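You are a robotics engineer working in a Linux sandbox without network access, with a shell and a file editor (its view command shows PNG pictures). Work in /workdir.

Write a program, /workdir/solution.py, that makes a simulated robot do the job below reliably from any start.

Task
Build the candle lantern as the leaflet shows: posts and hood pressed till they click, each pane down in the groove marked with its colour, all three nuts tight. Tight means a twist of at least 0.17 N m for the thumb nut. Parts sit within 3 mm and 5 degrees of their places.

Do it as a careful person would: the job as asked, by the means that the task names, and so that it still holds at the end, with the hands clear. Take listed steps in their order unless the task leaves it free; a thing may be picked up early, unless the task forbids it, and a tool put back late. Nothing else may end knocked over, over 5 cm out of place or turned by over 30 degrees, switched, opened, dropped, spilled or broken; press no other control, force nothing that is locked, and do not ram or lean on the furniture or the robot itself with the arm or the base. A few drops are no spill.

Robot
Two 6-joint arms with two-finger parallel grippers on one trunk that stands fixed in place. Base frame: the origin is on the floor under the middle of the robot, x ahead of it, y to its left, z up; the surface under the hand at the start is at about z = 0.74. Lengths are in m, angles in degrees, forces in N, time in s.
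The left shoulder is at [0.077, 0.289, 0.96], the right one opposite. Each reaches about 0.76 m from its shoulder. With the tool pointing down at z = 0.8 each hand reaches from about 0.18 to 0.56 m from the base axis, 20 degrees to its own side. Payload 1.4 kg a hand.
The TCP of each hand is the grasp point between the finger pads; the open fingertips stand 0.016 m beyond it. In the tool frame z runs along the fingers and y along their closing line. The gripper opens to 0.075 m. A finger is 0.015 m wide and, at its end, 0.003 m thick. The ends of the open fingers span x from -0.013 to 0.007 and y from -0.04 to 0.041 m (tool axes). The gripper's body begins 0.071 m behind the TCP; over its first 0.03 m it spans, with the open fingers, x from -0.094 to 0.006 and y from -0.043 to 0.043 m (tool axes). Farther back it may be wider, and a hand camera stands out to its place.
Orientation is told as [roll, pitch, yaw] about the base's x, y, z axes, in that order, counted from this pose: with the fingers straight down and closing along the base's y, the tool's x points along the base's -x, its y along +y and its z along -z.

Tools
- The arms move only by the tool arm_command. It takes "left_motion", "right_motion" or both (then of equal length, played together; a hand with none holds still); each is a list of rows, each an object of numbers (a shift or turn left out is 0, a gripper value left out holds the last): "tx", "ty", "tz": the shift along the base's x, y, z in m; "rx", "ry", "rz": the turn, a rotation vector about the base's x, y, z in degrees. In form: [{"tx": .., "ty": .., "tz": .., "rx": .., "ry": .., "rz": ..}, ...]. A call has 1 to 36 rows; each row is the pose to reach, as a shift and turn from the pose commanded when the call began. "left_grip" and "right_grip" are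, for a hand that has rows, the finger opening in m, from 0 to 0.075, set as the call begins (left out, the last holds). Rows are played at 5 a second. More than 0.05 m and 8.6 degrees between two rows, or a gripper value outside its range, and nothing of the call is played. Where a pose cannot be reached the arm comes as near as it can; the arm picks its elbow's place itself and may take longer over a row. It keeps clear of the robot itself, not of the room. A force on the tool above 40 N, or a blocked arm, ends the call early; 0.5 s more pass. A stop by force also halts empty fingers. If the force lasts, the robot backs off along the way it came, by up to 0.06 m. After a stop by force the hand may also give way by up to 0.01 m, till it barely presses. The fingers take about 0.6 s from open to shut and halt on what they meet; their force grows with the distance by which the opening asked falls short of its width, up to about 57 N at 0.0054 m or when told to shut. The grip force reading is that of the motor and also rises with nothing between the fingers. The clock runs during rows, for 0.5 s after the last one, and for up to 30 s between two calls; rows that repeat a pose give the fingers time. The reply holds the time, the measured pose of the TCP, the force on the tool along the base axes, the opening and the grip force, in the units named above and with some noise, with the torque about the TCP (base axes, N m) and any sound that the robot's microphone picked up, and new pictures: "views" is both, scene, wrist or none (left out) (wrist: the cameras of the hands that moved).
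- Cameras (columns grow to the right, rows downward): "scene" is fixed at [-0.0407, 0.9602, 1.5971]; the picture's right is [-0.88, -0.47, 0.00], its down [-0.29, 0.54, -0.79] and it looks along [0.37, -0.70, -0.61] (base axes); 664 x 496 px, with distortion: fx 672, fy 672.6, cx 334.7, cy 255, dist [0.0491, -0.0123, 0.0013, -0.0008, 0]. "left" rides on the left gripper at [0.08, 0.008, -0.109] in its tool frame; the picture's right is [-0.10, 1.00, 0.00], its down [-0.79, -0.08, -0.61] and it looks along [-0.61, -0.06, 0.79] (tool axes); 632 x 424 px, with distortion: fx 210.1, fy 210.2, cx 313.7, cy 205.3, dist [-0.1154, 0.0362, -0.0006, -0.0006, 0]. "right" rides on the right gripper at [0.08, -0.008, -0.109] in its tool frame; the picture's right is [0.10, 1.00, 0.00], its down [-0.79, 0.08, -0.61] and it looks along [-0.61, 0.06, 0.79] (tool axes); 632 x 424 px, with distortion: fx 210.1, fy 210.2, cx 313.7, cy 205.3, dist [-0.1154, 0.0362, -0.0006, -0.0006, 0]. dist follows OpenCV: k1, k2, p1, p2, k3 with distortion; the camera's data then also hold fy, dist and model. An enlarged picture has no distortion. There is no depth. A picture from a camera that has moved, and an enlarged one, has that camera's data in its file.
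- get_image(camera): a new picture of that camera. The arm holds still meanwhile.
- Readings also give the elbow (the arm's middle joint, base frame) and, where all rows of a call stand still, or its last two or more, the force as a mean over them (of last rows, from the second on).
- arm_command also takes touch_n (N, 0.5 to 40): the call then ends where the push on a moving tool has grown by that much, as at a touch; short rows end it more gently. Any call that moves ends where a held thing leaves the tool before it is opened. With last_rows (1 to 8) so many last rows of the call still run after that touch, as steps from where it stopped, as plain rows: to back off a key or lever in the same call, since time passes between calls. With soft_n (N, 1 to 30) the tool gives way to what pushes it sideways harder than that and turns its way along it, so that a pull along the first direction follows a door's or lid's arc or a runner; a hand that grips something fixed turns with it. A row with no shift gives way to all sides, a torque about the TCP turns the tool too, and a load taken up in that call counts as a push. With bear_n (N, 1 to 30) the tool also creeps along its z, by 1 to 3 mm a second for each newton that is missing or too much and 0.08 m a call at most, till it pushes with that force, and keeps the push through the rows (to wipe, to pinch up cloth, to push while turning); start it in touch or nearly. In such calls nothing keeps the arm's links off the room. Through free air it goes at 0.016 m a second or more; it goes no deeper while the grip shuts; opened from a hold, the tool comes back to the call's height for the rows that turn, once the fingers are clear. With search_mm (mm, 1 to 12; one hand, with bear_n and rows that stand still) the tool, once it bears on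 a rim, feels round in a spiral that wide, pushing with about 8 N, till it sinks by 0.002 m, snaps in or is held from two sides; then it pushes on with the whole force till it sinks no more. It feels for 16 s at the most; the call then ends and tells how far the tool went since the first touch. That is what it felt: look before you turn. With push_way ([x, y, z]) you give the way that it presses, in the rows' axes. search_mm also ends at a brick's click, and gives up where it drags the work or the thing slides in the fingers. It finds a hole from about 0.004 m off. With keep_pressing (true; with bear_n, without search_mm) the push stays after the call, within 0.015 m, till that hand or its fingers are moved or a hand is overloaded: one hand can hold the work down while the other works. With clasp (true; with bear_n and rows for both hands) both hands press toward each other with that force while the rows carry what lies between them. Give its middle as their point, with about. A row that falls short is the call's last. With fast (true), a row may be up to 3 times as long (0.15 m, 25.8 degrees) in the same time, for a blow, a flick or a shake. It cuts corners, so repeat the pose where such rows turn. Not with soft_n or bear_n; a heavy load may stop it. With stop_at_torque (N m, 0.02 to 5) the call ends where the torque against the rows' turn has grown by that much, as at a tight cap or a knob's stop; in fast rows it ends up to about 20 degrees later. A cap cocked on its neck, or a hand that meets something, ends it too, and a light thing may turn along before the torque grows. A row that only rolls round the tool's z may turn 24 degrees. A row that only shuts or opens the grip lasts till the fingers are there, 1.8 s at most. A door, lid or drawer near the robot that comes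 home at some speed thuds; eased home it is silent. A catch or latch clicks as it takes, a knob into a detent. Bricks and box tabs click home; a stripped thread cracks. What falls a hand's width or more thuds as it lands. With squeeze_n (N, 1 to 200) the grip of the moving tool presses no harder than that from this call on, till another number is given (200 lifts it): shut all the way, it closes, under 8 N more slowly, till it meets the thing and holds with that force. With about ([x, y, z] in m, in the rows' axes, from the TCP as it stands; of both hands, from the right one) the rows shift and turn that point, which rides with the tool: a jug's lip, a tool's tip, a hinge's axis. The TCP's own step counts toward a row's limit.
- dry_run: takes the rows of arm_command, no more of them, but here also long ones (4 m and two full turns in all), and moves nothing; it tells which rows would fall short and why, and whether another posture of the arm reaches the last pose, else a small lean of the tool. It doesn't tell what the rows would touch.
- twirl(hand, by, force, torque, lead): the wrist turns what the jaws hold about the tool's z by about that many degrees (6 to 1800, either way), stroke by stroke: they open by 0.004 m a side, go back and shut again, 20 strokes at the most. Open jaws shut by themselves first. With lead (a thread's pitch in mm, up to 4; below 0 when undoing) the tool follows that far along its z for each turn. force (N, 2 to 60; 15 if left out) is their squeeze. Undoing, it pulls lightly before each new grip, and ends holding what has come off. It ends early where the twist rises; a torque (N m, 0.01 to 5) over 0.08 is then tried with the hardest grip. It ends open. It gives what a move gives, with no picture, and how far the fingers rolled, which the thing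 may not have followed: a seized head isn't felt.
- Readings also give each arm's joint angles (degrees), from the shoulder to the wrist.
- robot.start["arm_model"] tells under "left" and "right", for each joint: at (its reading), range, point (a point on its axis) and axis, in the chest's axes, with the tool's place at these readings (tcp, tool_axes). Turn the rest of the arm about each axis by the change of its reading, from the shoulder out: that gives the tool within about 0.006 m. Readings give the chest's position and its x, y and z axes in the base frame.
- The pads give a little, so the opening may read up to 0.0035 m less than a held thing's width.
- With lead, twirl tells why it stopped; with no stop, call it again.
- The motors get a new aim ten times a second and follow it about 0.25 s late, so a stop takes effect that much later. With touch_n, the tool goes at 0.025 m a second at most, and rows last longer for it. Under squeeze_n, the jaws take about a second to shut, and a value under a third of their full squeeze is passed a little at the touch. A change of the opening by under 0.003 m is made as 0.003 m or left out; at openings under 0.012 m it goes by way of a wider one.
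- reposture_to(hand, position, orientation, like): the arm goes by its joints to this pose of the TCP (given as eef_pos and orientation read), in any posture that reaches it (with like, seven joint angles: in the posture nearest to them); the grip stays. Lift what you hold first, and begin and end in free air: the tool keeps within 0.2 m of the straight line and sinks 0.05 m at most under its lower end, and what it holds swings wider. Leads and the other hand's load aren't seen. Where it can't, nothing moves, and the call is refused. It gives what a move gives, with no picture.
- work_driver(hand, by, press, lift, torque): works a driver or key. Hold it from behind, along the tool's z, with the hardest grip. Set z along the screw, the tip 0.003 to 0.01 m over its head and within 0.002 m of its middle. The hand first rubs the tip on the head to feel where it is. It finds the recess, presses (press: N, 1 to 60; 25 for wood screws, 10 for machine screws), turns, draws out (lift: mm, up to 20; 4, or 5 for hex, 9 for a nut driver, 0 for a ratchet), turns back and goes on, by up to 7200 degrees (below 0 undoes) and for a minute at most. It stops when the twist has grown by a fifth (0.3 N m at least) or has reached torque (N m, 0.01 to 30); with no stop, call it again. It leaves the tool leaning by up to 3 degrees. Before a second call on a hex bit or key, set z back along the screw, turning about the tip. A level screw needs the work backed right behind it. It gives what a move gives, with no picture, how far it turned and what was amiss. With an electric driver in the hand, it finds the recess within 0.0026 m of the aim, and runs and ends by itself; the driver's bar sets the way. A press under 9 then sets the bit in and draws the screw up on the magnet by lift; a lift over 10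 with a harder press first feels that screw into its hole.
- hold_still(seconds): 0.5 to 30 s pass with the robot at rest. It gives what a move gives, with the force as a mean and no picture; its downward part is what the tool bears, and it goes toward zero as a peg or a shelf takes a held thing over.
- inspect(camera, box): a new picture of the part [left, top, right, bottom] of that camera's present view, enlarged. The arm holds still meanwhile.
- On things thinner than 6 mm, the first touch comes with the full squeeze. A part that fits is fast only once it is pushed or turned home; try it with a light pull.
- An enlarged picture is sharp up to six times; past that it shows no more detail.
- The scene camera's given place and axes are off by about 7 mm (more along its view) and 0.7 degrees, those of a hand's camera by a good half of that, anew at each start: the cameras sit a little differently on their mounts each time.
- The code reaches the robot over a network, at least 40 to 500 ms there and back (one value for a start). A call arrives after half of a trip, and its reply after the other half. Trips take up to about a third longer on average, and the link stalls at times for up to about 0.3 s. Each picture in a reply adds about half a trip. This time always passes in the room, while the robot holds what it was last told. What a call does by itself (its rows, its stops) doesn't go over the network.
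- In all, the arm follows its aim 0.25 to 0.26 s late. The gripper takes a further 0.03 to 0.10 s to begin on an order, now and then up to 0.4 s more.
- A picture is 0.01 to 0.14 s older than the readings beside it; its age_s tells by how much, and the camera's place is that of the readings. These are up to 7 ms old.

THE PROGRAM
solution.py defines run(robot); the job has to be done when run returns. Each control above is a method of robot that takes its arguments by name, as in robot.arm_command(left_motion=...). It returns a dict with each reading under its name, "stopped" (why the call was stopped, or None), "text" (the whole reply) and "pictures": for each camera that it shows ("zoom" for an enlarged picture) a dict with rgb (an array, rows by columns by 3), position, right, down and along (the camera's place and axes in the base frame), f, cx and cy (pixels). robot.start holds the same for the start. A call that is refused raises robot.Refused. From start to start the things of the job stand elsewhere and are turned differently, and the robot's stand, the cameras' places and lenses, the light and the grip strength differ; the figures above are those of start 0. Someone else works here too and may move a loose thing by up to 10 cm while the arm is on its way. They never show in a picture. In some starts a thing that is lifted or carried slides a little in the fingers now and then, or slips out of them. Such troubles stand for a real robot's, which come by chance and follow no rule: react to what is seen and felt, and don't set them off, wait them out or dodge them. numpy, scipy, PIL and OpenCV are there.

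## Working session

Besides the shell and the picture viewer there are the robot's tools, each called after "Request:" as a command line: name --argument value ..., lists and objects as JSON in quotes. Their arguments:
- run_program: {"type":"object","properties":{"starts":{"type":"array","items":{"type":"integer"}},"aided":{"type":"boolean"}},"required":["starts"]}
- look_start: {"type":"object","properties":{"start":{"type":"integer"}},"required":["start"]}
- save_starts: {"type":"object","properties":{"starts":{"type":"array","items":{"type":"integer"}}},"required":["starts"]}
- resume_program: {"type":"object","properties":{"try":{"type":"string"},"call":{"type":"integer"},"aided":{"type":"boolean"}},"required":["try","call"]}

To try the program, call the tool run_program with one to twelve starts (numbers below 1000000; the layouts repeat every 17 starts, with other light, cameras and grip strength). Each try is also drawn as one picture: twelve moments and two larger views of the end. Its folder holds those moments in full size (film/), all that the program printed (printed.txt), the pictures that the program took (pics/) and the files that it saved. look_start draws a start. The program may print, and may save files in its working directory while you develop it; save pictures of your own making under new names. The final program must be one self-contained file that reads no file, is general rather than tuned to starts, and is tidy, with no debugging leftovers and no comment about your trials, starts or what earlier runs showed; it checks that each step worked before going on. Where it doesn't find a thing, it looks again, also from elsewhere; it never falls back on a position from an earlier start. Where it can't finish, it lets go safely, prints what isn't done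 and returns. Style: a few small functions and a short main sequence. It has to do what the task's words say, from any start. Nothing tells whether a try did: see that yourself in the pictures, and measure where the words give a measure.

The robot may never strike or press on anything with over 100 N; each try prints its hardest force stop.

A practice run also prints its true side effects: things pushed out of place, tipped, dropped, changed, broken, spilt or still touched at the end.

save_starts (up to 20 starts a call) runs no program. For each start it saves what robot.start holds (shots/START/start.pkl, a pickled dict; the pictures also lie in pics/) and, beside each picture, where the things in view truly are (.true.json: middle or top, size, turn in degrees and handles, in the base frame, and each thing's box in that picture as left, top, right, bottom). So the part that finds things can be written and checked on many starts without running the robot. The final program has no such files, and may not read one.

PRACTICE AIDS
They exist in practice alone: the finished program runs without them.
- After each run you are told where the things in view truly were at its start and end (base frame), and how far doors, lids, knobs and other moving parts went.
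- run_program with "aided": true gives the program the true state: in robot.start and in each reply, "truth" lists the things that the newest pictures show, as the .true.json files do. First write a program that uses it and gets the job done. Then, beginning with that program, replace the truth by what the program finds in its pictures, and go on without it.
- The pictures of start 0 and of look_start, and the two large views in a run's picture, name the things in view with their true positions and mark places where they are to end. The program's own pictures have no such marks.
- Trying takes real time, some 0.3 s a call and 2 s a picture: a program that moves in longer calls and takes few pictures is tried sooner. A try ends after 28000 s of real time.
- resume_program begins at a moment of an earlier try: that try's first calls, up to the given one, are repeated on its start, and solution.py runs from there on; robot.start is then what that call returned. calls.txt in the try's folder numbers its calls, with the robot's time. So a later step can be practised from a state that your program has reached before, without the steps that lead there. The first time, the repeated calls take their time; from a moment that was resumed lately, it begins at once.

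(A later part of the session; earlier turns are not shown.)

```bash
cd /workdir && cat build.sh && wc -l src/*.py && cat src/a_geometry.py src/b_shapes.py
```

```text
#!/bin/bash
cd /workdir/src
if [ "$1" = final ]; then cat [a-w]_*.py | grep -v '#DEV' > ../solution.py; else cat [a-w]_*.py y_dev.py > ../dev/lib.py; cat ../dev/lib.py ${1:-z_exp.py} > ../solution.py; fi
python3 -m py_compile ../solution.py
   111 src/a_geometry.py
   292 src/b_shapes.py
   202 src/c_vision.py
   331 src/d_arm.py
   273 src/e_cell.py
   343 src/f_survey.py
   120 src/g_plan.py
   360 src/h_skills.py
   226 src/w_main.py
    89 src/y_dev.py
    28 src/z_exp.py
    16 src/z_lag.py
    72 src/z_nut.py
     8 src/z_over.py
    25 src/z_tip.py
  2496 total
"""Build the candle lantern.

Every part is known as a wire model that is fitted to the edges in the pictures.  The same fits
calibrate the arms.  One hand carries a part, while its own camera and that of the other hand
line the part up with its place, and see afterwards that it sits there.
"""
import contextlib
import functools
import itertools
from dataclasses import dataclass, replace

import cv2
import numpy as np
from scipy.spatial import ConvexHull, cKDTree
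from scipy.spatial.transform import Rotation

TABLE = 0.74
UP = np.array([0.0, 0.0, 1.0])
DOWN = np.diag([-1.0, 1.0, -1.0])
DEGREE = np.pi / 180


class Trouble(Exception):
    """A step did not work out."""


# ---------------------------------------------------------------- poses (4 x 4 matrices)

def norm(v):
    return np.linalg.norm(v, axis=-1)


def unit(v):
    return v / norm(v)[..., None]


def spin(vector):
    return cv2.Rodrigues(np.asarray(vector, float))[0]


def spin_vector(matrix):
    return cv2.Rodrigues(np.ascontiguousarray(matrix[:3, :3]))[0][:, 0]


def pose(position=(0, 0, 0), axes=np.eye(3)):
    result = np.eye(4)
    result[:3, :3], result[:3, 3] = axes, position
    return result


def turned(degrees):
    return pose(axes=spin(UP * degrees * DEGREE))


def standing(position, degrees=0):
    return pose((*position[:2], TABLE)) @ turned(degrees)


def raised(place, height):
    return pose(UP * height) @ place


def heading(vector):
    return np.arctan2(vector[1], vector[0]) / DEGREE


def inverse(place):
    return pose(-place[:3, 3] @ place[:3, :3], place[:3, :3].T)


def apply(place, points):
    return points @ place[:3, :3].T + place[:3, 3]


def nudge(place, step):
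    """The place after a shift and turn (six numbers) along its own axes."""
    return place @ pose(step[:3], spin(step[3:]))


def gap(start, end):
    """The nudge that leads from one place to another."""
    change = inverse(start) @ end
    return np.r_[change[:3, 3], spin_vector(change)]


def carry(place):
    """The matrix that tells a small nudge of a place in the axes that the place is given in."""
    (x, y, z), axes = place[:3, 3], place[:3, :3]
    result = np.zeros((6, 6))
    result[:3, :3] = result[3:, 3:] = axes
    result[:3, 3:] = np.array([(0, -z, y), (z, 0, -x), (-y, x, 0)]) @ axes
    return result


def line(start, end, step=0.01, degrees=4):
    """Evenly spaced places on the straight way, without the first."""
    change = gap(start, end)
    count = int(max(norm(change[:3]) / step, norm(change[3:]) / DEGREE / degrees)) + 1
    return [nudge(start, change * (k + 1) / count) for k in range(count)]


def doubt(across, height, lean, turn):
    """How far a pose may be off (m and degrees), as the columns of a matrix of nudges."""
    return np.diag([across, across, height, lean * DEGREE, lean * DEGREE, turn * DEGREE])


def joined(*doubts):
    values, vectors = np.linalg.eigh(sum(d @ d.T for d in doubts))
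    return vectors * np.sqrt(np.maximum(values, 1e-14))


# ---------------------------------------------------------------- wire models

class Solid:
    """A convex body, by its corners and its faces (normal and offset)."""

    def __init__(self, corners, faces):
        self.corners, self.faces = corners, faces
        self.middle = corners.mean(0)
        self.radius = norm(corners - self.middle).max()

    def at(self, place):
        return Solid(apply(place, self.corners), self.faces @ inverse(place))


class Shape:
    """Edges (point, direction, side seen from), cones, solids, points on the skin, and the edges' contrast."""

    def __init__(self, edges=np.zeros((0, 3, 3)), cones=(), solids=(), skin=np.zeros((0, 3)), contrast=0.08):
        self.edges, self.cones, self.solids, self.skin = edges, list(cones), list(solids), skin
        self.contrast = contrast

    def __add__(self, other):
        return Shape(np.r_[self.edges, other.edges], self.cones + other.cones,
                     self.solids + other.solids, np.r_[self.skin, other.skin], self.contrast)

    def at(self, place):
        edges = self.edges @ place[:3, :3].T
        edges[:, 0] += place[:3, 3]
        return Shape(edges, [(apply(place, ends), radii) for ends, radii in self.cones],
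                     [s.at(place) for s in self.solids], apply(place, self.skin), self.contrast)

    def around(self, radius, angles):
        return sum((self.at(turned(a) @ pose((radius, 0, 0))) for a in angles), Shape())

    def outline(self, eye):
        """Points and directions of the edges that face the eye, and of the cones' contours."""
        edges = self.edges[((eye - self.edges[:, 0]) * self.edges[:, 2]).sum(1) >= 0]
        points, ways = [edges[:, 0]], [edges[:, 1]]
        for (a, b), (r0, r1) in self.cones:
            axis = unit(b - a)
            height = (eye - a) @ axis
            out = eye - a - axis * height
            cosine = (r0 + (r1 - r0) * height / norm(b - a)) / norm(out)
            aside = np.cross(axis, unit(out)) * np.sqrt(max(0, 1 - cosine ** 2))
            for side in (1, -1) if abs(cosine) < 1 else ():
                way = cosine * unit(out) + side * aside
                points.append(spaced(a + r0 * way, b + r1 * way, 0.003))
                ways.append(np.tile(unit(points[-1][1] - points[-1][0]), (len(points[-1]), 1)))
        return np.concatenate(points), np.concatenate(ways)


def hidden(points, eye, solids):
    """Which of the points lie behind one of the solids."""
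    result = np.zeros(len(points), bool)
    rays = unit(points - eye)
    for body in solids:
        middle = body.middle - eye
        near = np.flatnonzero(middle @ middle - (rays @ middle) ** 2 < body.radius ** 2)
        if len(near):
            a = points[near] @ body.faces[:, :3].T + body.faces[:, 3] + 0.00025
            b = body.faces[:, :3] @ eye + body.faces[:, 3] + 0.00025
            t = a / np.where(a == b, 1e-12, a - b)
            result[near] |= np.where(b < a, t, 0).max(1, initial=0) < np.where(b >= a, t, 1).min(1, initial=1)
    return result


def spaced(a, b, step):
    count = max(2, round(norm(b - a) / step))
    return a + (b - a) * ((np.arange(count) + 0.5) / count)[:, None]


def polygon(count, radius, z):
    angles = np.arange(count) * 2 * np.pi / count
    return np.c_[radius * np.cos(angles), radius * np.sin(angles), np.full(count, z)]


def oblong(x, y, z):
    return np.array([(x, y, z), (-x, y, z), (-x, -y, z), (x, -y, z)], float)


def strokes(starts, ends, step=0.003):
    return Shape(np.array([(point, unit(b - a), (0, 0, 0))
                           for a, b in zip(starts, ends) for point in spaced(a, b, step)]))


def loop(corners, step=0.003):
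    return strokes(corners, np.roll(corners, -1, 0), step)


def ring(radius, z, inside=False, step=0.002):
    """A circle; one inside a hole shows from the far side only."""
    points = polygon(max(16, round(2 * np.pi * radius / step)), radius, z)
    out = points * (1, 1, 0) / radius
    return Shape(np.stack([points, np.cross(UP, out), (UP - out) * inside], 1))


def solid(*corners):
    corners = np.concatenate(corners).astype(float)
    hull = ConvexHull(corners)
    skin = []
    for a, b, c in corners[hull.simplices]:
        n = int(max(norm(b - a), norm(c - a), norm(c - b)) / 0.004) + 1
        i, j = np.triu_indices(n + 1)
        skin.append(a + np.outer(i, b - c) / n + np.outer(j, c - a) / n)
    skin = np.concatenate(skin)
    keep = np.unique(np.round(skin / (0.006, 0.006, 0.003)), axis=0, return_index=True)[1]
    return Shape(solids=[Solid(corners, np.unique(hull.equations.round(7), axis=0))], skin=skin[keep])


def block(low, high):
    return solid(list(itertools.product(*zip(low, high))))


def cage(lower, upper, step=0.003):
    return loop(lower, step) + loop(upper, step) + strokes(lower, upper, step)


def prism(lower, upper, step=0.003):
    return cage(lower, upper, step) + solid(lower, upper)


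def cone(r0, z0, r1, z1):
    contour = Shape(cones=[(np.outer((z0, z1), UP), (r0, r1))])
    return contour + solid(polygon(16, r0, z0), polygon(16, r1, z1))


def tube(radius, z0, z1):
    return cone(radius, z0, radius, z1)


def drum(radius, z0, z1):
    return tube(radius, z0, z1) + ring(radius, z0) + ring(radius, z1)


# ---------------------------------------------------------------- the parts of the kit

CORNERS, SIDES = range(0, 360, 60), range(30, 360, 60)
RODS, POST_HOLES = CORNERS[::2], CORNERS[1::2]
CORNER_RADIUS, GROOVE_RADIUS, MARK_RADIUS = 0.074, 0.0641, 0.0738
PITCH = 0.036  # between the parts in a rack
THREAD = 0.0063  # how far a nut is screwed down from where it first comes to rest


def slots(z):
    mouth = loop(oblong(0.0041, 0.0286, z), 0.004) + loop(oblong(0.0021, 0.0266, z - 0.002), 0.004)
    return mouth.around(GROOVE_RADIUS, SIDES)


def base_shape():
    plate = cage(polygon(6, 0.0918, 0), polygon(6, 0.0918, 0.016))
    plate += Shape(solids=solid(polygon(6, 0.0918, 0), polygon(6, 0.0918, 0.014)).solids,
                   skin=solid(polygon(6, 0.0918, 0), polygon(6, 0.0918, 0.016)).skin)
    recess = ring(0.0275, 0.016) + ring(0.0264, 0.0141, True)
    mark = loop(oblong(0.004, 0.015, 0.0161), 0.002)
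    hole = ring(0.00615, 0.016) + ring(0.0048, 0.0144, True)
    rod = tube(0.00287, 0.016, 0.148) + ring(0.0024, 0.1487)
    return (plate + recess + slots(0.016) + mark.around(MARK_RADIUS, SIDES)
            + hole.around(CORNER_RADIUS, POST_HOLES) + rod.around(CORNER_RADIUS, RODS))


def frame_shape():
    def bar(height):
        return solid(*[polygon(6, r, z)[:2] for r in (0.0623, 0.092) for z in (0, height)])

    rims = cage(polygon(6, 0.092, 0), polygon(6, 0.092, 0.012))
    rims += loop(polygon(6, 0.0623, 0)) + loop(polygon(6, 0.0623, 0.012))
    bars = Shape(solids=bar(0.0098).solids, skin=bar(0.012).skin).around(0, CORNERS)
    hole = ring(0.0054, 0.012) + ring(0.0038, 0.0104, True)
    return rims + bars + slots(0.012) + hole.around(CORNER_RADIUS, CORNERS)


def roof_shape():
    plate = prism(polygon(6, 0.092, 0.0128), polygon(6, 0.092, 0.0145))
    hip = prism(polygon(6, 0.048, 0.0145), polygon(6, 0.0189, 0.036))
    chimney = tube(0.0159, 0.036, 0.056) + ring(0.0159, 0.056) + tube(0.0123, 0.056, 0.0647)
    return plate + hip + chimney + ring(0.0109, 0.066) + ring(0.0036, 0.0145).around(CORNER_RADIUS, RODS)


def cup_shape():
    wall = Shape(cones=tube(0.0253, 0, 0.018).cones, solids=tube(0.0253, 0, 0.015).solids,
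                 skin=tube(0.0253, 0, 0.018).skin)
    return wall + ring(0.0253, 0) + ring(0.0253, 0.018) + ring(0.0231, 0.018) + ring(0.021, 0.0151, True)


def candle_shape():
    body = tube(0.0198, 0.001, 0.0587) + ring(0.0198, 0.001) + ring(0.0188, 0.06)
    return Shape(contrast=0.035) + body + tube(0.001, 0.06, 0.07)


def post_shape():
    return tube(0.0044, 0.001, 0.009) + drum(0.00644, 0.009, 0.105) + tube(0.0029, 0.105, 0.1135) + ring(0.0018, 0.115)


def nut_shape():
    hub = ring(0.0075, 0) + ring(0.0035, 0) + solid(polygon(16, 0.0075, 0), polygon(16, 0.0075, 0.0045))
    hub.edges[:, 2] = -UP
    return tube(0.012, 0.0045, 0.013) + ring(0.012, 0.0045) + ring(0.0116, 0.014) + ring(0.0037, 0.014) + hub


def hood_shape():
    eye = Shape(skin=tube(0.012, 0.028, 0.053).skin)
    return tube(0.017, 0, 0.0168) + ring(0.017, 0) + ring(0.022, 0.017) + cone(0.022, 0.017, 0.004, 0.028) + eye


@dataclass(frozen=True)
class Grip:
    """Where to take a part: the point between the pads, the width there, and how low the fingertips go.

    They come at one of the yaws, and reach at least so far past the point.
    """
    point: tuple
    width: float
    floor: float
    yaws: tuple = (0,)
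    past: float = 0.004


@dataclass(frozen=True, eq=False)
class Kind:
    """A sort of part.  It looks the same after a turn by its period; a round one has none.

    On the way to its seat it must be lined up at each of the mouths (heights above the seat).
    A part that has fallen over is a sort of its own, with a turn that brings it nearer to upright.
    """
    name: str
    shape: Shape
    hue: float
    period: int
    grip: Grip = None
    mouths: tuple = ()
    weight: float = 0.5
    clicks: bool = False
    righting: np.ndarray = None

    def turns(self):
        return [turned(a) for a in range(0, 360, self.period or 15)]


def resting(kind, degrees):
    """The place of a part that touches the table tipped by so much, with its middle above the origin."""
    points = kind.shape.edges[:, 0]
    place = pose(axes=spin((0, degrees * DEGREE, 0))) @ pose(-UP * points[:, 2].max() / 2)
    return raised(place, -apply(place, points)[:, 2].min())


def fallen(kind, degrees):
    place, flat = resting(kind, degrees), degrees == 180
    point = apply(place, np.array(kind.grip.point))
    grip = Grip(tuple(point), kind.grip.width, max(point[2] - 0.007, 0.002), (0, 180), 0.009 if flat else 0.004)
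    period = 0 if flat else 180 if kind is SLEEVE else 360
    return replace(kind, shape=kind.shape.at(place), period=period, grip=grip,
                   righting=resting(kind, max(degrees - 82, 0)) @ inverse(place))


def corner(angle, radius, z):
    return turned(angle) @ pose((radius, 0, z))


BRASS, COPPER, BEECH, WALNUT, GLASS, WAX = 0.66, 0.27, 0.58, -1, -2, -3
BASE = Kind('base', base_shape(), WALNUT, 120,
            Grip((CORNER_RADIUS, 0, 0.12), 0.006, 0.107, (90, 70, 110, 270, 250, 290)), weight=7)
CUP = Kind('cup', cup_shape(), BRASS, 0, Grip((0, 0, 0.014), 0.0506, 0.0095), (0.005,), 0.8)
CANDLE = Kind('candle', candle_shape(), WAX, 0, Grip((0, 0, 0.05), 0.04, 0.04), (0.015,), 0.7)
SLEEVE = Kind('sleeve', drum(0.00644, 0, 0.096) + ring(0.0055, 0.096), BRASS, 0,
              Grip((0, 0, 0.085), 0.013, 0.074), (0.133,))
POST = Kind('post', post_shape(), BRASS, 0, Grip((0, 0, 0.094), 0.013, 0.083), (0.009,), 0.9, True)
FRAME = Kind('frame', frame_shape(), WALNUT, 60, Grip((0, 0.0668, 0.008), 0.0257, 0.003, (0, 180)), (0.037, 0.01), 0.9)
PANE = Kind('pane', prism(oblong(0.0015, 0.026, 0), oblong(0.0015, 0.026, 0.125)), GLASS, 180,
            Grip((0, 0, 0.122), 0.003, 0.117, (90,)), (0.1155, 0.0075), 0.4)
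ROOF = Kind('roof', roof_shape(), COPPER, 120, Grip((0, 0, 0.049), 0.032, 0.04, range(0, 120, 15)), (0.0122,), 2)
NUT = Kind('nut', nut_shape(), BRASS, 0, Grip((0, 0, 0.009), 0.025, 0.0035), (0.0055,))
HOOD = Kind('hood', hood_shape(), COPPER, 0, Grip((0, 0, 0.0172), 0.0445, 0.008), (0.0103,), 0.5, True)
POST_RACK = Kind('post rack', prism(oblong(0.0245, 0.112, 0), oblong(0.0245, 0.112, 0.0155), 0.005), BEECH, 360)
PANE_RACK = Kind('pane rack', prism(oblong(0.111, 0.0367, 0), oblong(0.111, 0.0367, 0.025), 0.005), BEECH, 180)
TIPS = {CUP: (0, 90, 180), NUT: (0, 90, 180), CANDLE: (0, 90), HOOD: (0, 74, 119), SLEEVE: (90,), POST: (90,), PANE: ()}
RESTS = {kind: [fallen(kind, degrees) if degrees else kind for degrees in tips] for kind, tips in TIPS.items()}
SEATS = {
    CUP: [pose((0, 0, 0.011))],
    CANDLE: [pose((0, 0, 0.014))],
    SLEEVE: [corner(a, CORNER_RADIUS, 0.016) for a in RODS],
    POST: [corner(a, CORNER_RADIUS, 0.007) for a in POST_HOLES],
    FRAME: [pose((0, 0, 0.112))],
    PANE: [corner(a, GROOVE_RADIUS, 0.0085) for a in SIDES],
    ROOF: [pose((0, 0, 0.124))],
    NUT: [corner(a, CORNER_RADIUS, 0.138 + THREAD) for a in RODS],
    HOOD: [pose((0, 0, 0.1797))]}
RACKED = {
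    POST_RACK: [(POST, pose((0, (k + 0.5) * PITCH, 0.007))) for k in range(3)]
               + [(SLEEVE, pose((0, -(k + 0.5) * PITCH, 0.016))) for k in range(3)],
    PANE_RACK: [(PANE, pose(((k - 2.5) * PITCH, 0, 0.006))) for k in range(6)]}
```

```bash
cd /workdir && cat src/c_vision.py src/d_arm.py
```

```text
# ---------------------------------------------------------------- fitting wire models to pictures

class View:
    """An enlarged picture, the place of its camera, and the robot's own solids in it."""

    def __init__(self, picture, camera):
        self.focal, self.centre = picture['f'], np.array([picture['cx'], picture['cy']])
        self.light = cv2.GaussianBlur((picture['rgb'].astype('f4') / 255) ** 2, (0, 0), 0.8)
        self.size = np.array(self.light.shape[1::-1])
        self.camera, self.posture = camera, camera.posture(picture)
        self.place, self.blur, self.hiders, self.maps = camera.placed(self.posture)[0], np.zeros((6, 6)), [], {}

    def project(self, points):
        seen = apply(inverse(self.place), points)
        return seen[..., :2] / np.maximum(seen[..., 2:], 0.01) * self.focal + self.centre

    def shows(self, pixels):
        return ((pixels > 3) & (pixels < self.size - 4)).all(-1)

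    def gather(self, maps, layers, points):
        """The values of maps (of any scale) at points; 0 outside the picture."""
        pixels = self.project(points)
        index = ((pixels + 0.5) * maps.shape[2] / self.size[0]).astype(int)
        index = np.clip(index, 0, np.array(maps.shape[:0:-1]) - 1)
        return np.where(self.shows(pixels), maps[layers, index[..., 1], index[..., 0]], 0).astype('f4')

    def edge_maps(self, blur, contrast):
        """Blurred maps of the edges' strength, for eight directions."""
        if (blur, contrast) not in self.maps:
            scale = 1 if blur < 4 else 0.5
            image = cv2.resize(255 * np.sqrt(self.light), None, fx=scale, fy=scale, interpolation=cv2.INTER_AREA)
            gx, gy = (cv2.Sobel(image, -1, *order, scale=1 / 8) for order in ((1, 0), (0, 1)))
            xx, yy, xy = (np.einsum('ijk,ijk->ij', a, b) for a, b in ((gx, gx), (gy, gy), (gx, gy)))
            power, angle = (xx + yy) / (image.mean(2) + 30) ** 2, np.arctan2(2 * xy, xx - yy)
            strength = power / (power + contrast ** 2)
            layers = (strength * np.exp(6 * np.cos(angle - np.float32(k * np.pi / 4)) - 6) for k in range(8))
            layers = (cv2.GaussianBlur(cv2.GaussianBlur(m, (0, 0), 1) ** 2, (0, 0), blur * scale) for m in layers)
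            self.maps[blur, contrast] = np.sqrt(np.array(list(layers)) * blur * scale).astype('f2')
        return self.maps[blur, contrast]

    def tint(self, hue):
        """A map of how well each pixel's colour goes with a material."""
        colour = np.sqrt(self.light)
        colour *= 0.5 / np.median(colour[::4, ::4], (0, 1))
        red, green, blue = colour.transpose(2, 0, 1)
        strength = (colour.max(2) - colour.min(2)) / (colour.max(2) + 0.05)
        if hue == WAX:
            return np.clip(2 - 5 * strength, 0, 1) * np.clip(10 * green - 2.8, 0, 1)
        if hue == WALNUT:
            return np.clip(4.5 - 10 * red, 0, 1) * np.clip(12 * (red - blue) / (red + 0.05), 0, 1)
        if hue == GLASS:
            return np.clip(5 * strength - 0.7, 0, 1)
        shade = (green - blue) / np.maximum(red - blue, 0.01)
        return np.clip(5 * strength - 0.7, 0, 1) * np.exp(-((shade - hue) / 0.3) ** 2)

    def crossings(self, pixels, normals, reach, contrast):
        """Offsets and strengths of the picture's edges along short lines through pixels."""
        steps = np.arange(-reach - 2, reach + 2.1, 0.5)
        spots = pixels[:, None] + steps[:, None] * normals[:, None]
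        along = normals[:, None, ::-1] * (1, -1)
        profile = sum(cv2.remap(self.light, (spots + k * along).astype('f4'), None, cv2.INTER_LINEAR,
                                borderMode=cv2.BORDER_REPLICATE) for k in (-1.5, 0, 1.5)) / 3
        slope, level = norm(profile[:, 2:] - profile[:, :-2]), profile[:, 2:-2].mean(2) + 1e-4
        a, b, c = slope[:, :-2], slope[:, 1:-1], slope[:, 2:]
        power, peak = (b / (2 * level + 0.235 * np.sqrt(level))) ** 2, (b > a) & (b >= c)
        offsets = steps[2:-2] + 0.25 * (a - c) / np.minimum(a - 2 * b + c, -1e-6)
        return offsets * peak, power / (power + contrast ** 2) * peak


class Outline:
    """The edge points of a shape that one view shows."""

    def __init__(self, view, shape, place, hiders=()):
        eye = view.place[:3, 3]
        self.view, self.contrast = view, shape.contrast
        self.points, self.ways = shape.outline(apply(inverse(place), eye))
        spots = apply(place, self.points)
        keep = view.shows(view.project(spots)) & ((spots - eye) @ view.place[:3, 2] > 0.02)
        keep &= abs((unit(spots - eye) * (self.ways @ place[:3, :3].T)).sum(1)) < 0.98
        keep[keep] &= ~hidden(self.points[keep], apply(inverse(place), eye), shape.solids)
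        keep[keep] &= ~hidden(spots[keep], eye, [*hiders, *view.hiders])
        self.points, self.ways = self.points[keep], self.ways[keep]

    def drawn(self, place):
        """Pixels, the edges' normals there, and how the pixels move as the place is nudged."""
        view, local = self.view, inverse(self.view.place) @ place
        seen = apply(local, self.points)
        slopes = (local[:2, :3] - seen[:, :2, None] / seen[:, 2:, None] * local[2, :3]) * view.focal / seen[:, 2:, None]
        normals = unit(np.einsum('nij,nj->ni', slopes, self.ways))[:, ::-1] * (1, -1)
        slopes = np.concatenate([slopes, np.cross(self.points[:, None], slopes)], 2)
        return view.project(apply(place, self.points)), normals, slopes

    def sample(self, place, count):
        """Some of the points, with the layer of the edge maps that each belongs to."""
        some = np.random.default_rng(0).permutation(len(self.points))[:count]
        normals = self.drawn(place)[1][some]
        return self.points[some], np.round(np.arctan2(normals[:, 1], normals[:, 0]) * 8 / np.pi).astype(int) % 8

    def measure(self, place, width):
        """For each point: the slope of its offset, the offset of the nearest edge, and a weight."""
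        pixels, normals, slopes = self.drawn(place)
        offsets, strengths = self.view.crossings(pixels, normals, int(2.5 * width) + 1, self.contrast)
        weights = strengths ** 2 * np.exp(-0.5 * (offsets / width) ** 2)
        best = np.arange(len(pixels)), weights.argmax(1)
        return np.einsum('ni,nij->nj', normals, slopes), offsets[best], weights[best]


@dataclass
class Fit:
    """A fitted place, how firmly the pictures hold it, and the share of so many edge points that they show."""
    place: np.ndarray = None
    firmness: np.ndarray = None
    quality: float = 0
    count: int = 0

    @property
    def evidence(self):
        return (self.quality - 0.15) * self.count


def outlines(views, shape, place, hiders):
    found = [Outline(view, shape, place, hiders) for view in views]
    return [outline for outline in found if len(outline.points) >= 12]


def search(traces, place, spread):
    """Try random places within the spread, from coarse to fine, and return the best."""
    random = np.random.default_rng(0)
    samples = [trace.sample(place, 200 // len(traces)) for trace in traces]
    motion = np.concatenate([trace.drawn(place)[2] for trace in traces]) @ spread
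    _, reach, ways = np.linalg.svd(motion.reshape(-1, 6) / np.sqrt(len(motion)), full_matrices=False)
    best, scatter = np.zeros((1, 6)), 1.2 * np.eye(6)
    for blur in [b for b in (12, 12, 6, 6, 3, 3, 1.5, 1.5) if b <= max(norm(reach) / 2, 3)]:
        tries = np.r_[best, random.choice(best, 1000) + random.normal(size=(1000, 6)) @ scatter]
        steps = tries @ spread.T
        turns = Rotation.from_rotvec(steps[:, 3:]).as_matrix().transpose(0, 2, 1)
        score = sum(trace.view.gather(trace.view.edge_maps(blur, trace.contrast), layers,
                                      apply(place, points @ turns + steps[:, None, :3])).sum(1)
                    for trace, (points, layers) in zip(traces, samples))
        best = tries[np.argsort(0.004 * (tries ** 2).sum(1) - score / (score.max() + 1e-9))[:30]]
        scatter = np.minimum(0.7 * blur / (reach + 1e-9), 0.5)[:, None] * ways
    return nudge(place, spread @ best[0])


def fit(views, shape, guess, spread, hiders=()):
    """The place near the guess where the shape's edges lie on those of the pictures.

    The unknowns are a nudge within the spread, and for each view one within its own blur.
    """
    traces = outlines(views, shape, guess, hiders)
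    place = search(traces, guess, spread) if traces else guess
    step = np.r_[np.linalg.solve(spread, gap(guess, place)), np.zeros(6 * len(views))]
    local = carry(inverse(guess))
    mixes = {view: np.hstack([spread] + [local @ other.blur * (other is view) for other in views]) for view in views}
    for widths in ((3, 2, 1.5), (1.5, 1, 1, 1)):
        traces = outlines(views, shape, place, hiders)
        if not traces:
            return Fit(guess, np.zeros((6, 6)))
        for width in widths:
            measures = [trace.measure(nudge(guess, mixes[trace.view] @ step), width) for trace in traces]
            slopes, offsets, weights = map(np.concatenate, zip(*measures))
            mixed = np.concatenate([m[0] @ mixes[trace.view] for m, trace in zip(measures, traces)])
            trust = weights / (1.5 * width) ** 2
            step += np.linalg.solve(mixed.T * trust @ mixed + np.eye(len(step)), mixed.T * trust @ offsets - step)
            place = nudge(guess, spread @ step[:6])
    return Fit(place, slopes.T * trust @ slopes, weights.mean(), len(weights))


def likeness(view, shape, hue, starts, spots):
    """How well colours and edges go with a shape, for each of the starts moved to each of the spots."""
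    tint, skin = view.tint(hue)[None], shape.skin[::len(shape.skin) // 30 + 1]
    scores = np.array([view.gather(tint, 0, spots[:, None] + apply(start, skin)).mean(1) for start in starts])
    scores[scores < 0.3] = 0
    patches = np.round(spots[:, :2] / 0.1) @ (1, 100)
    for start, score in zip(starts, scores):
        for patch in np.unique(patches[score > 0]):
            near = (patches == patch) & (score > 0)
            place = pose(spots[near].mean(0)) @ start
            points, layers = Outline(view, shape, place).sample(place, 100)
            edges = view.gather(view.edge_maps(3, shape.contrast), layers, spots[near, None] + apply(start, points))
            score[near] *= edges.sum(1) / (len(points) + 10)
    return scores


def scan(views, shape, hue, starts, spots, hiders):
    """The likeliest places of a shape, as one of the starts moved to one of the spots."""
    scores, counts = np.zeros((len(starts), len(spots))), np.full(len(spots), 0.5)
    for view in views:
        shown = view.shows(view.project(spots))
        shown[shown] = ~hidden(spots[shown] + 0.015 * UP, view.place[:3, 3], hiders + view.hiders)
        if shown.any():
            scores[:, shown] += likeness(view, shape, hue, starts, spots[shown])
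            counts += shown
    scores, places = scores / counts, []
    least = 0.3 * scores.max(initial=0.03)
    while len(places) < 5 and scores.max(initial=0) > least:
        k, spot = np.unravel_index(scores.argmax(), scores.shape)
        places.append(pose(spots[spot]) @ starts[k])
        scores[:, norm(spots - spots[spot]) < max(0.02, 0.4 * np.ptp(shape.skin, axis=0)[:2].min())] = 0
    return places


# ---------------------------------------------------------------- cameras and arms

LINKS = np.array([(0, 0, 0), (0.02, 0, 0), (0, 0, 0.264), (0.245, 0, 0.06), (0, 0, -0.074), (0, 0, 0)])
TOOL = pose((-0.044, 0, -0.1663), DOWN)
AXES = np.eye(3)[[2, 1, 1, 1, 0, 2]]
UPPER_ARM, FOREARM, STRAIGHT = 0.264, np.hypot(0.245, 0.06), -np.arctan2(0.245, 0.06)
LOWEST = np.array([-114, -54, STRAIGHT / DEGREE + 8, -175, -84, -115]) * DEGREE
HIGHEST = np.array([114, 114, 82, -5, 84, 115]) * DEGREE
MASSES = np.array([0, 1.47, 0.98, 0.47, 0.4, 0.65])
CENTRES = np.array([(0, 0, 0, 1), (0, 0, 0.13, 1), (0.12, 0, 0.055, 1), (0, 0, -0.055, 1), (0, 0, 0, 1),
                    (0, 0, -0.08, 1)])
LIMBS = (block((-0.045, -0.045, 0), (0.045, 0.045, 0.3)), block((-0.04, -0.045, 0.01), (0.29, 0.045, 0.11)),
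         block((-0.045, -0.06, -0.12), (0.075, 0.06, 0.04)))
STIFFNESS = np.array([80, 80, 80, 10, 10, 10])
WIDE = 0.075

# A joint's true angle differs from its reading by an offset, by sag and slack under its load, by
# play as the motor pulls and by a gain.  The shoulder and the camera sit a little off as well.
USUAL_ERRORS = np.r_[[0] * 6, 0, 0.0007, 0.0007, 0.005, 0.006, 0, [0] * 6,
                     -0.0028, -0.0007, -0.0002, -0.0003, -0.0008, -0.0007, [0] * 18]
ERROR_SIZES = np.r_[[0.02] * 3, [0.05] * 3, 1e-6, 0.001, 0.0015, 0.005, 0.008, 1e-6,
                    [1e-6] * 3, 0.002, 0.002, 1e-6, [0.0005] * 6, [0.006] * 6,
                    [0.003] * 3, [0.006] * 3, 0.003, 0.003, 0.006, [0.007] * 3]

# A joint rests off its aim by an offset and by friction, each with a share that grows with its
# load, and by the weight of what is held.
USUAL_LAGS = np.r_[[0] * 6, [-0.02] * 6, np.radians([0.2, 0.12, 0.28, 0.3, 0.25, 0.33]),
                   [0, 0.08, 0.05, 0.05, 0.08, 0], 0]
LAG_SIZES = np.r_[[0.002] * 6, [0.025] * 6, [0.0015] * 6, [0.025] * 6, 0]


def chain(shoulder, angles):
    """The places of the six joints and of the tool."""
    places = [shoulder]
    for link, axis, angle in zip(LINKS, AXES, angles):
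        places.append(places[-1] @ pose(link, spin(axis * angle)))
    return np.array(places[1:] + [places[-1] @ TOOL])


def unchain(shoulder, tool):
    """The joint angles for a place of the tool; out of reach the elbow is straight."""
    wrist = inverse(shoulder) @ tool @ inverse(TOOL)
    x, y, z = wrist[:3, 3]
    swing = np.arctan2(y, x)
    axes = spin(-swing * UP) @ wrist[:3, :3]
    pitch = np.arctan2(axes[0, 2], axes[2, 2])
    out, up = np.hypot(x, y) - 0.02 + 0.074 * np.sin(pitch), z + 0.074 * np.cos(pitch)
    bend = np.arccos(np.clip((out ** 2 + up ** 2 - UPPER_ARM ** 2 - FOREARM ** 2) / (2 * UPPER_ARM * FOREARM), -1, 1))
    lean = np.arctan2(out, up) - np.arctan2(FOREARM * np.sin(bend), UPPER_ARM + FOREARM * np.cos(bend))
    return np.array([swing, lean, bend + STRAIGHT, pitch - lean - bend - STRAIGHT,
                     -np.arcsin(np.clip(axes[1, 2], -1, 1)), np.arctan2(axes[1, 0], axes[1, 1])])


def joint_axes(places):
    return np.einsum('nij,nj->ni', places[:6, :3, :3], AXES)


def joint_loads(places):
    """The torques that the arm's weight puts on the joints."""
    moments = np.einsum('nij,nj->ni', places[:6, :2], CENTRES) * MASSES[:, None]
    levers = np.cumsum(moments[::-1], 0)[::-1] - np.cumsum(MASSES[::-1])[::-1, None] * places[:6, :2, 3]
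    axes = joint_axes(places)
    return 9.81 * (levers[:, 0] * axes[:, 1] - levers[:, 1] * axes[:, 0])


def pointing(point, yaw, tilt):
    """The tool at a point, leaning from straight down by tilt toward the heading yaw."""
    return pose(point) @ turned(yaw) @ pose(axes=spin((0, -tilt * DEGREE, 0)) @ DOWN)


def camera_place(picture):
    left, _, right = np.linalg.svd(np.c_[picture['right'], picture['down'], picture['along']])
    return pose(picture['position'], left @ right)


@functools.lru_cache(None)
def hand_shape(opening):
    """Tips (2), fingers (4), body, motor, camera and its strut as solids in the tool's axes."""
    levels = [(0.016, -0.005, 0.003), (-0.012, -0.031, 0.008), (-0.05, -0.069, 0.024), (-0.075, -0.1, 0.037)]
    shape = Shape()
    for pair, side in itertools.product(zip(levels, levels[1:]), (1, -1)):
        shape += solid([(x, side * (opening / 2 + y), z)
                        for z, back, thickness in pair for x in (0.007, back) for y in (0, thickness)])
    camera = block((-0.012, -0.019, -0.024), (0.012, 0.019, 0)).at(pose((0.08, 0, -0.109), spin((0, -0.66, 0))))
    return (shape + block((-0.096, -0.055, -0.105), (0.008, 0.055, -0.071))
            + block((-0.08, -0.036, -0.21), (-0.008, 0.036, -0.105))
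            + camera + block((-0.02, -0.012, -0.137), (0.085, 0.012, -0.118)))


def finger_shape(opening):
    """The edges of the fingers as their own camera sees them."""
    outer = np.array([(0.0068, 0.0031, 0.014), (0.007, 0.0076, -0.012), (0.0071, 0.0226, -0.048)])
    inner = np.array([(-0.0055, 0, 0.014), (-0.0172, 0.0001, 0.0016), (-0.0549, 0.0027, -0.04)])
    end = np.array([(0.0065, 0.0002, 0.016), (0.0065, 0.002, 0.016)])
    edges = sum((strokes(p[:-1], p[1:], 0.0015) for p in (outer, inner, end, end)), Shape()).edges
    edges[:, 0, 1] += opening / 2
    return Shape(np.r_[edges, edges * (1, -1, 1)])


class Camera:
    """The fixed camera, with what is known of how far it sits from its given place."""

    def __init__(self, robot, name):
        self.robot, self.name, self.lens = robot, name, robot.start['pictures'][name]
        self.mount, self.clicks = camera_place(self.lens), 0
        self.expect(np.zeros(6), np.array([0.005, 0.005, 0.01, 0.01, 0.01, 0.01]))

    def expect(self, usual, sizes):
        self.usual, self.sizes, self.errors, self.spread = usual, sizes, usual.copy(), np.diag(sizes)

    def posture(self, picture=None):
        return None

    def placed(self, posture):
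        """The camera's true place, and how it moves with each of the errors."""
        place = nudge(self.mount, self.errors)
        return place, carry(place)

    def look(self, points, margin):
        """An enlarged picture of a point, or of several, with a margin around."""
        seen = apply(inverse(self.placed(self.posture())[0]), np.reshape(points, (-1, 1, 3)))
        rays = (seen[..., :2] + margin * np.array([(1, 0), (-1, 0), (0, 1), (0, -1)])) / np.maximum(seen[..., 2:], 0.03)
        rays = rays.reshape(-1, 2)
        square = np.minimum((rays ** 2).sum(1, keepdims=True), 3)
        k1, k2 = self.lens['dist'][:2]
        pixels = rays * (1 + k1 * square + k2 * square ** 2) * self.lens['f'] + (self.lens['cx'], self.lens['cy'])
        size = np.array(self.lens['rgb'].shape[1::-1])
        low = np.clip(np.minimum(pixels.min(0), pixels.mean(0) - 60), 0, size - 120)
        box = np.r_[low, np.clip(pixels.max(0), low + 120, size)].astype(int).tolist()
        return View(self.ask('inspect', camera=self.name, box=box)['pictures']['zoom'], self)

    def ask(self, control, **arguments):
        try:
            reply = getattr(self.robot, control)(**arguments)
        except self.robot.Refused as refusal:
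            raise Trouble(refusal) from None
        sounds = reply['text'].partition('heard:')[2].partition('\n')[0]
        self.clicks += sounds.count('snap') + sounds.count('click') - sounds.count('pop')
        return reply


class Arm(Camera):
    """An arm and its camera.  Angles are as read; places are true ones."""

    def __init__(self, robot, name):
        super().__init__(robot, name)
        self.expect(USUAL_ERRORS, ERROR_SIZES)
        self.side = 1 if name == 'left' else -1
        self.shoulder = pose(np.add(robot.start['chest position'], (0.06, 0.3 * self.side, 0)).round(3))
        self.read(robot.start)
        self.mount = inverse(chain(self.shoulder, self.angles)[-1]) @ self.mount
        self.lags, self.lag_cover = USUAL_LAGS.copy(), np.diag(LAG_SIZES ** 2)
        self.children, self.shut, self.partner = [], False, None
        self.take_over(robot.start)

    def read(self, reply):
        self.reply = reply
        axes = Rotation.from_euler('xyz', reply[self.name + '_orientation'], degrees=True).as_matrix() @ DOWN
        self.angles = unchain(self.shoulder, pose(reply[self.name + '_eef_pos'], axes))
        self.opening = reply[self.name + '_grip_width']

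    def take_over(self, reply):
        """Command the arm to stay where it stands, so that the command is known."""
        self.read(reply)
        self.aim, aim = self.angles, self.aiming(self.angles)
        tool = chain(self.shoulder, aim)[-1]
        orientation = Rotation.from_matrix(tool[:3, :3] @ DOWN).as_euler('xyz', degrees=True)
        with contextlib.suppress(Trouble):
            self.read(self.ask('reposture_to', hand=self.name, position=tool[:3, 3].tolist(),
                               orientation=orientation.tolist(), like=list(reply[self.name + '_joint angles'])))
            self.aim = self.angles if self.reply['stopped'] else aim
        say('    take over', self.name, ((self.aim - self.angles) / DEGREE).round(1), self.reply.get('stopped'))  #DEV

    def causes(self, angles, lag=np.zeros(6)):
        loads = joint_loads(chain(self.shoulder, angles))
        return np.array([np.ones(6), loads, np.tanh(loads / 0.05), np.clip(lag / 0.004, -1, 1),
                         angles - (0, 0.5, 0, -1.2, 0, 0)])

    def slip(self, causes):
        return (self.errors[:30].reshape(5, 6) * causes).sum(0)

    def places(self, angles, lag=np.zeros(6)):
        return chain(nudge(self.shoulder, self.errors[30:36]), angles + self.slip(self.causes(angles, lag)))

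    @property
    def place(self):
        return self.places(*self.posture())[-1]

    def posture(self, picture=None):
        if picture:
            self.angles = unchain(self.shoulder, camera_place(picture) @ inverse(self.mount))
        return self.angles, self.aim - self.angles

    def placed(self, posture):
        places = self.places(*posture)
        place, axes = places[-1] @ nudge(self.mount, self.errors[36:]), joint_axes(places)
        screws = np.c_[np.cross(places[:6, :3, 3], axes), axes].T
        return place, np.hstack([screws * cause for cause in self.causes(*posture)]
                                + [carry(self.shoulder), carry(place)])

    def solve(self, tool):
        """The angles that bring the tool to a place, or None."""
        true = angles = unchain(nudge(self.shoulder, self.errors[30:36]), tool)
        near_trunk = true[1] < 0 and -UPPER_ARM * np.sin(true[1]) * np.sin(true[0]) * self.side > 0.07
        if near_trunk or (true < LOWEST - 0.1).any() or (true > HIGHEST + 0.1).any():
            return None
        for _ in range(2):
            angles = true - self.slip(self.causes(angles))
        return angles if (angles > LOWEST).all() and (angles < HIGHEST).all() else None

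    def shape(self):
        return hand_shape(round(self.opening, 3)).at(self.place)

    def limbs(self):
        return sum((limb.at(place) for limb, place in zip(LIMBS, self.places(self.angles)[1:])), Shape())

    def command(self, rows, **options):
        reply = self.ask('arm_command', **{self.name + '_motion': rows}, **options)
        self.read(reply)
        if reply['stopped'] or 'out of reach' in reply['text']:
            self.take_over(reply)
            self.partner.take_over(self.reply)
        if reply['stopped']:
            raise Trouble(reply['stopped'])

    def play(self, aims, opening=None):
        """Command these angles one after the other."""
        aims, tools = [self.aim, *aims], [chain(self.shoulder, a)[-1] for a in (self.aim, *aims)]
        k = 1
        while k < len(aims):
            change = gap(tools[k - 1], tools[k])
            if norm(change[:3]) < 0.045 and norm(change[3:]) < 8.4 * DEGREE:
                k += 1
            else:
                aims.insert(k, (aims[k - 1] + aims[k]) / 2)
                tools.insert(k, chain(self.shoulder, aims[k])[-1])
        for k in range(0, len(aims) - 1, 36):
            start, *rest = tools[k:k + 37]
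            rows = [np.r_[t[:3, 3] - start[:3, 3], spin_vector(t @ inverse(start)) / DEGREE] for t in rest]
            self.aim = aims[k + len(rest)]
            self.command([dict(zip(('tx', 'ty', 'tz', 'rx', 'ry', 'rz'), r.tolist())) for r in rows],
                         **({} if opening is None else {self.name + '_grip': min(opening, WIDE)}))

    def lag_terms(self, angles, lead):
        places = self.places(angles)
        loads = joint_loads(places) / STIFFNESS
        held = (places[-1] @ self.children[0].local if self.children else places[-1])[:3, 3]
        return np.c_[np.eye(6), np.diag(loads), np.diag(lead), np.diag(lead * abs(loads)),
                     self.bearing(angles, held, UP)]

    def aiming(self, angles, lead=np.zeros(6)):
        """The aim that brings the arm to these angles, if each joint comes from below (1) or above (-1)."""
        return angles + self.lag_terms(angles, lead) @ self.lags

    def expect_weight(self, weight):
        self.lag_cover[-1], self.lag_cover[:, -1] = 0, 0
        self.lags[-1], self.lag_cover[-1, -1] = weight, (0.4 * weight) ** 2

    def leading(self, path):
        """Aims for a path of angles that lead each joint by its friction, and the last lead."""
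        rest, last, aims = self.aiming(self.angles), self.angles, []
        lead = np.clip((self.aim - rest) / np.maximum(self.aiming(last, np.ones(6)) - rest, 0.001), -1, 1)
        for angles in path:
            lead, last = np.clip(lead + (angles - last) / (0.12 * DEGREE), -1, 1), angles
            aims.append(self.aiming(angles, lead))
        return aims, lead

    def learn(self, lead):
        """Learn from where the arm has come to rest in free air."""
        places, terms = self.places(self.angles), self.lag_terms(self.angles, lead)
        axes = joint_axes(places)
        by_tool = np.linalg.inv(np.c_[np.cross(axes, places[-1, :3, 3] - places[:6, :3, 3]), axes].T)
        noise = by_tool @ doubt(0.0009, 0.0009, 0.2, 0.2) ** 2 @ by_tool.T + np.diag((0.02 - 0.018 * abs(lead)) ** 2)
        self.lag_cover[:6, :6] += np.eye(6) * 0.0003 ** 2
        surprise = self.aim - self.angles - terms @ self.lags
        firmness = np.linalg.inv(terms @ self.lag_cover @ terms.T + noise)
        gain = self.lag_cover @ terms.T @ firmness / max(1, surprise @ firmness @ surprise / 15)
        self.lags, self.lag_cover = self.lags + gain @ surprise, self.lag_cover - gain @ terms @ self.lag_cover

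    def glide(self, path, opening=None, free=True):
        """Follow a path of angles and ease into its end."""
        before = [self.angles, *path][-2]
        aims, lead = self.leading([*path[:-1], *(before + share * (path[-1] - before) for share in (0.6, 0.9, 1))])
        self.play(aims, opening)
        if free:
            self.learn(lead)
        say(f'    glide {self.name} miss',((path[-1]-self.angles)/DEGREE).round(2),'lead',lead.round(1),'mm',(1e3*(self.place-self.places(path[-1])[-1])[:3,3]).round(1),'w %.2f'%self.lags[-1])  #DEV

    def bear_along(self, path, force):
        """Follow a path of angles while bearing down with a force."""
        aims = [aim + self.bearing(angles, self.places(angles)[-1, :3, 3], -force * UP)
                for aim, angles in zip(self.leading(path)[0], path)]
        self.play(aims + aims[-1:] * 2)

    def way(self, tools):
        path = [self.solve(tool) for tool in tools]
        if any(angles is None for angles in path):
            raise Trouble('out of reach')
        return path

    def move(self, tool, step=0.01, free=True):
        self.glide(self.way(line(self.place, tool, step)), free=free)

    def reach(self, tool, tolerance, local=np.eye(4)):
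        """Move through free air till the readings have the tool, or a place that it carries, where it belongs."""
        for _ in range(3):
            self.move(tool, 0.008)
            if norm(((self.place - tool) @ local)[:3, 3] * (1, 1, 0.6)) < tolerance:
                break

    def bearing(self, angles, point, force):
        """How far the aim must lie beyond the angles to give a force at a point."""
        places = self.places(angles)
        return np.cross(joint_axes(places), point - places[:6, :3, 3]) @ force / STIFFNESS

    def push(self, point, forces):
        """Push with these forces at a point, one after the other."""
        rest = self.aiming(self.angles)
        self.play([rest + self.bearing(self.angles, point, force) for force in forces])

    def relax(self):
        self.play([self.aiming(self.angles)])

    def grip(self, opening, squeeze=200):
        self.shut = opening == 0
        self.command([{}], squeeze_n=squeeze, **{self.name + '_grip': min(opening, WIDE)})

    def grips(self, kind):
        return self.shut and max(kind.grip.width - 0.005, 0.0008) < self.opening < kind.grip.width + 0.003
```

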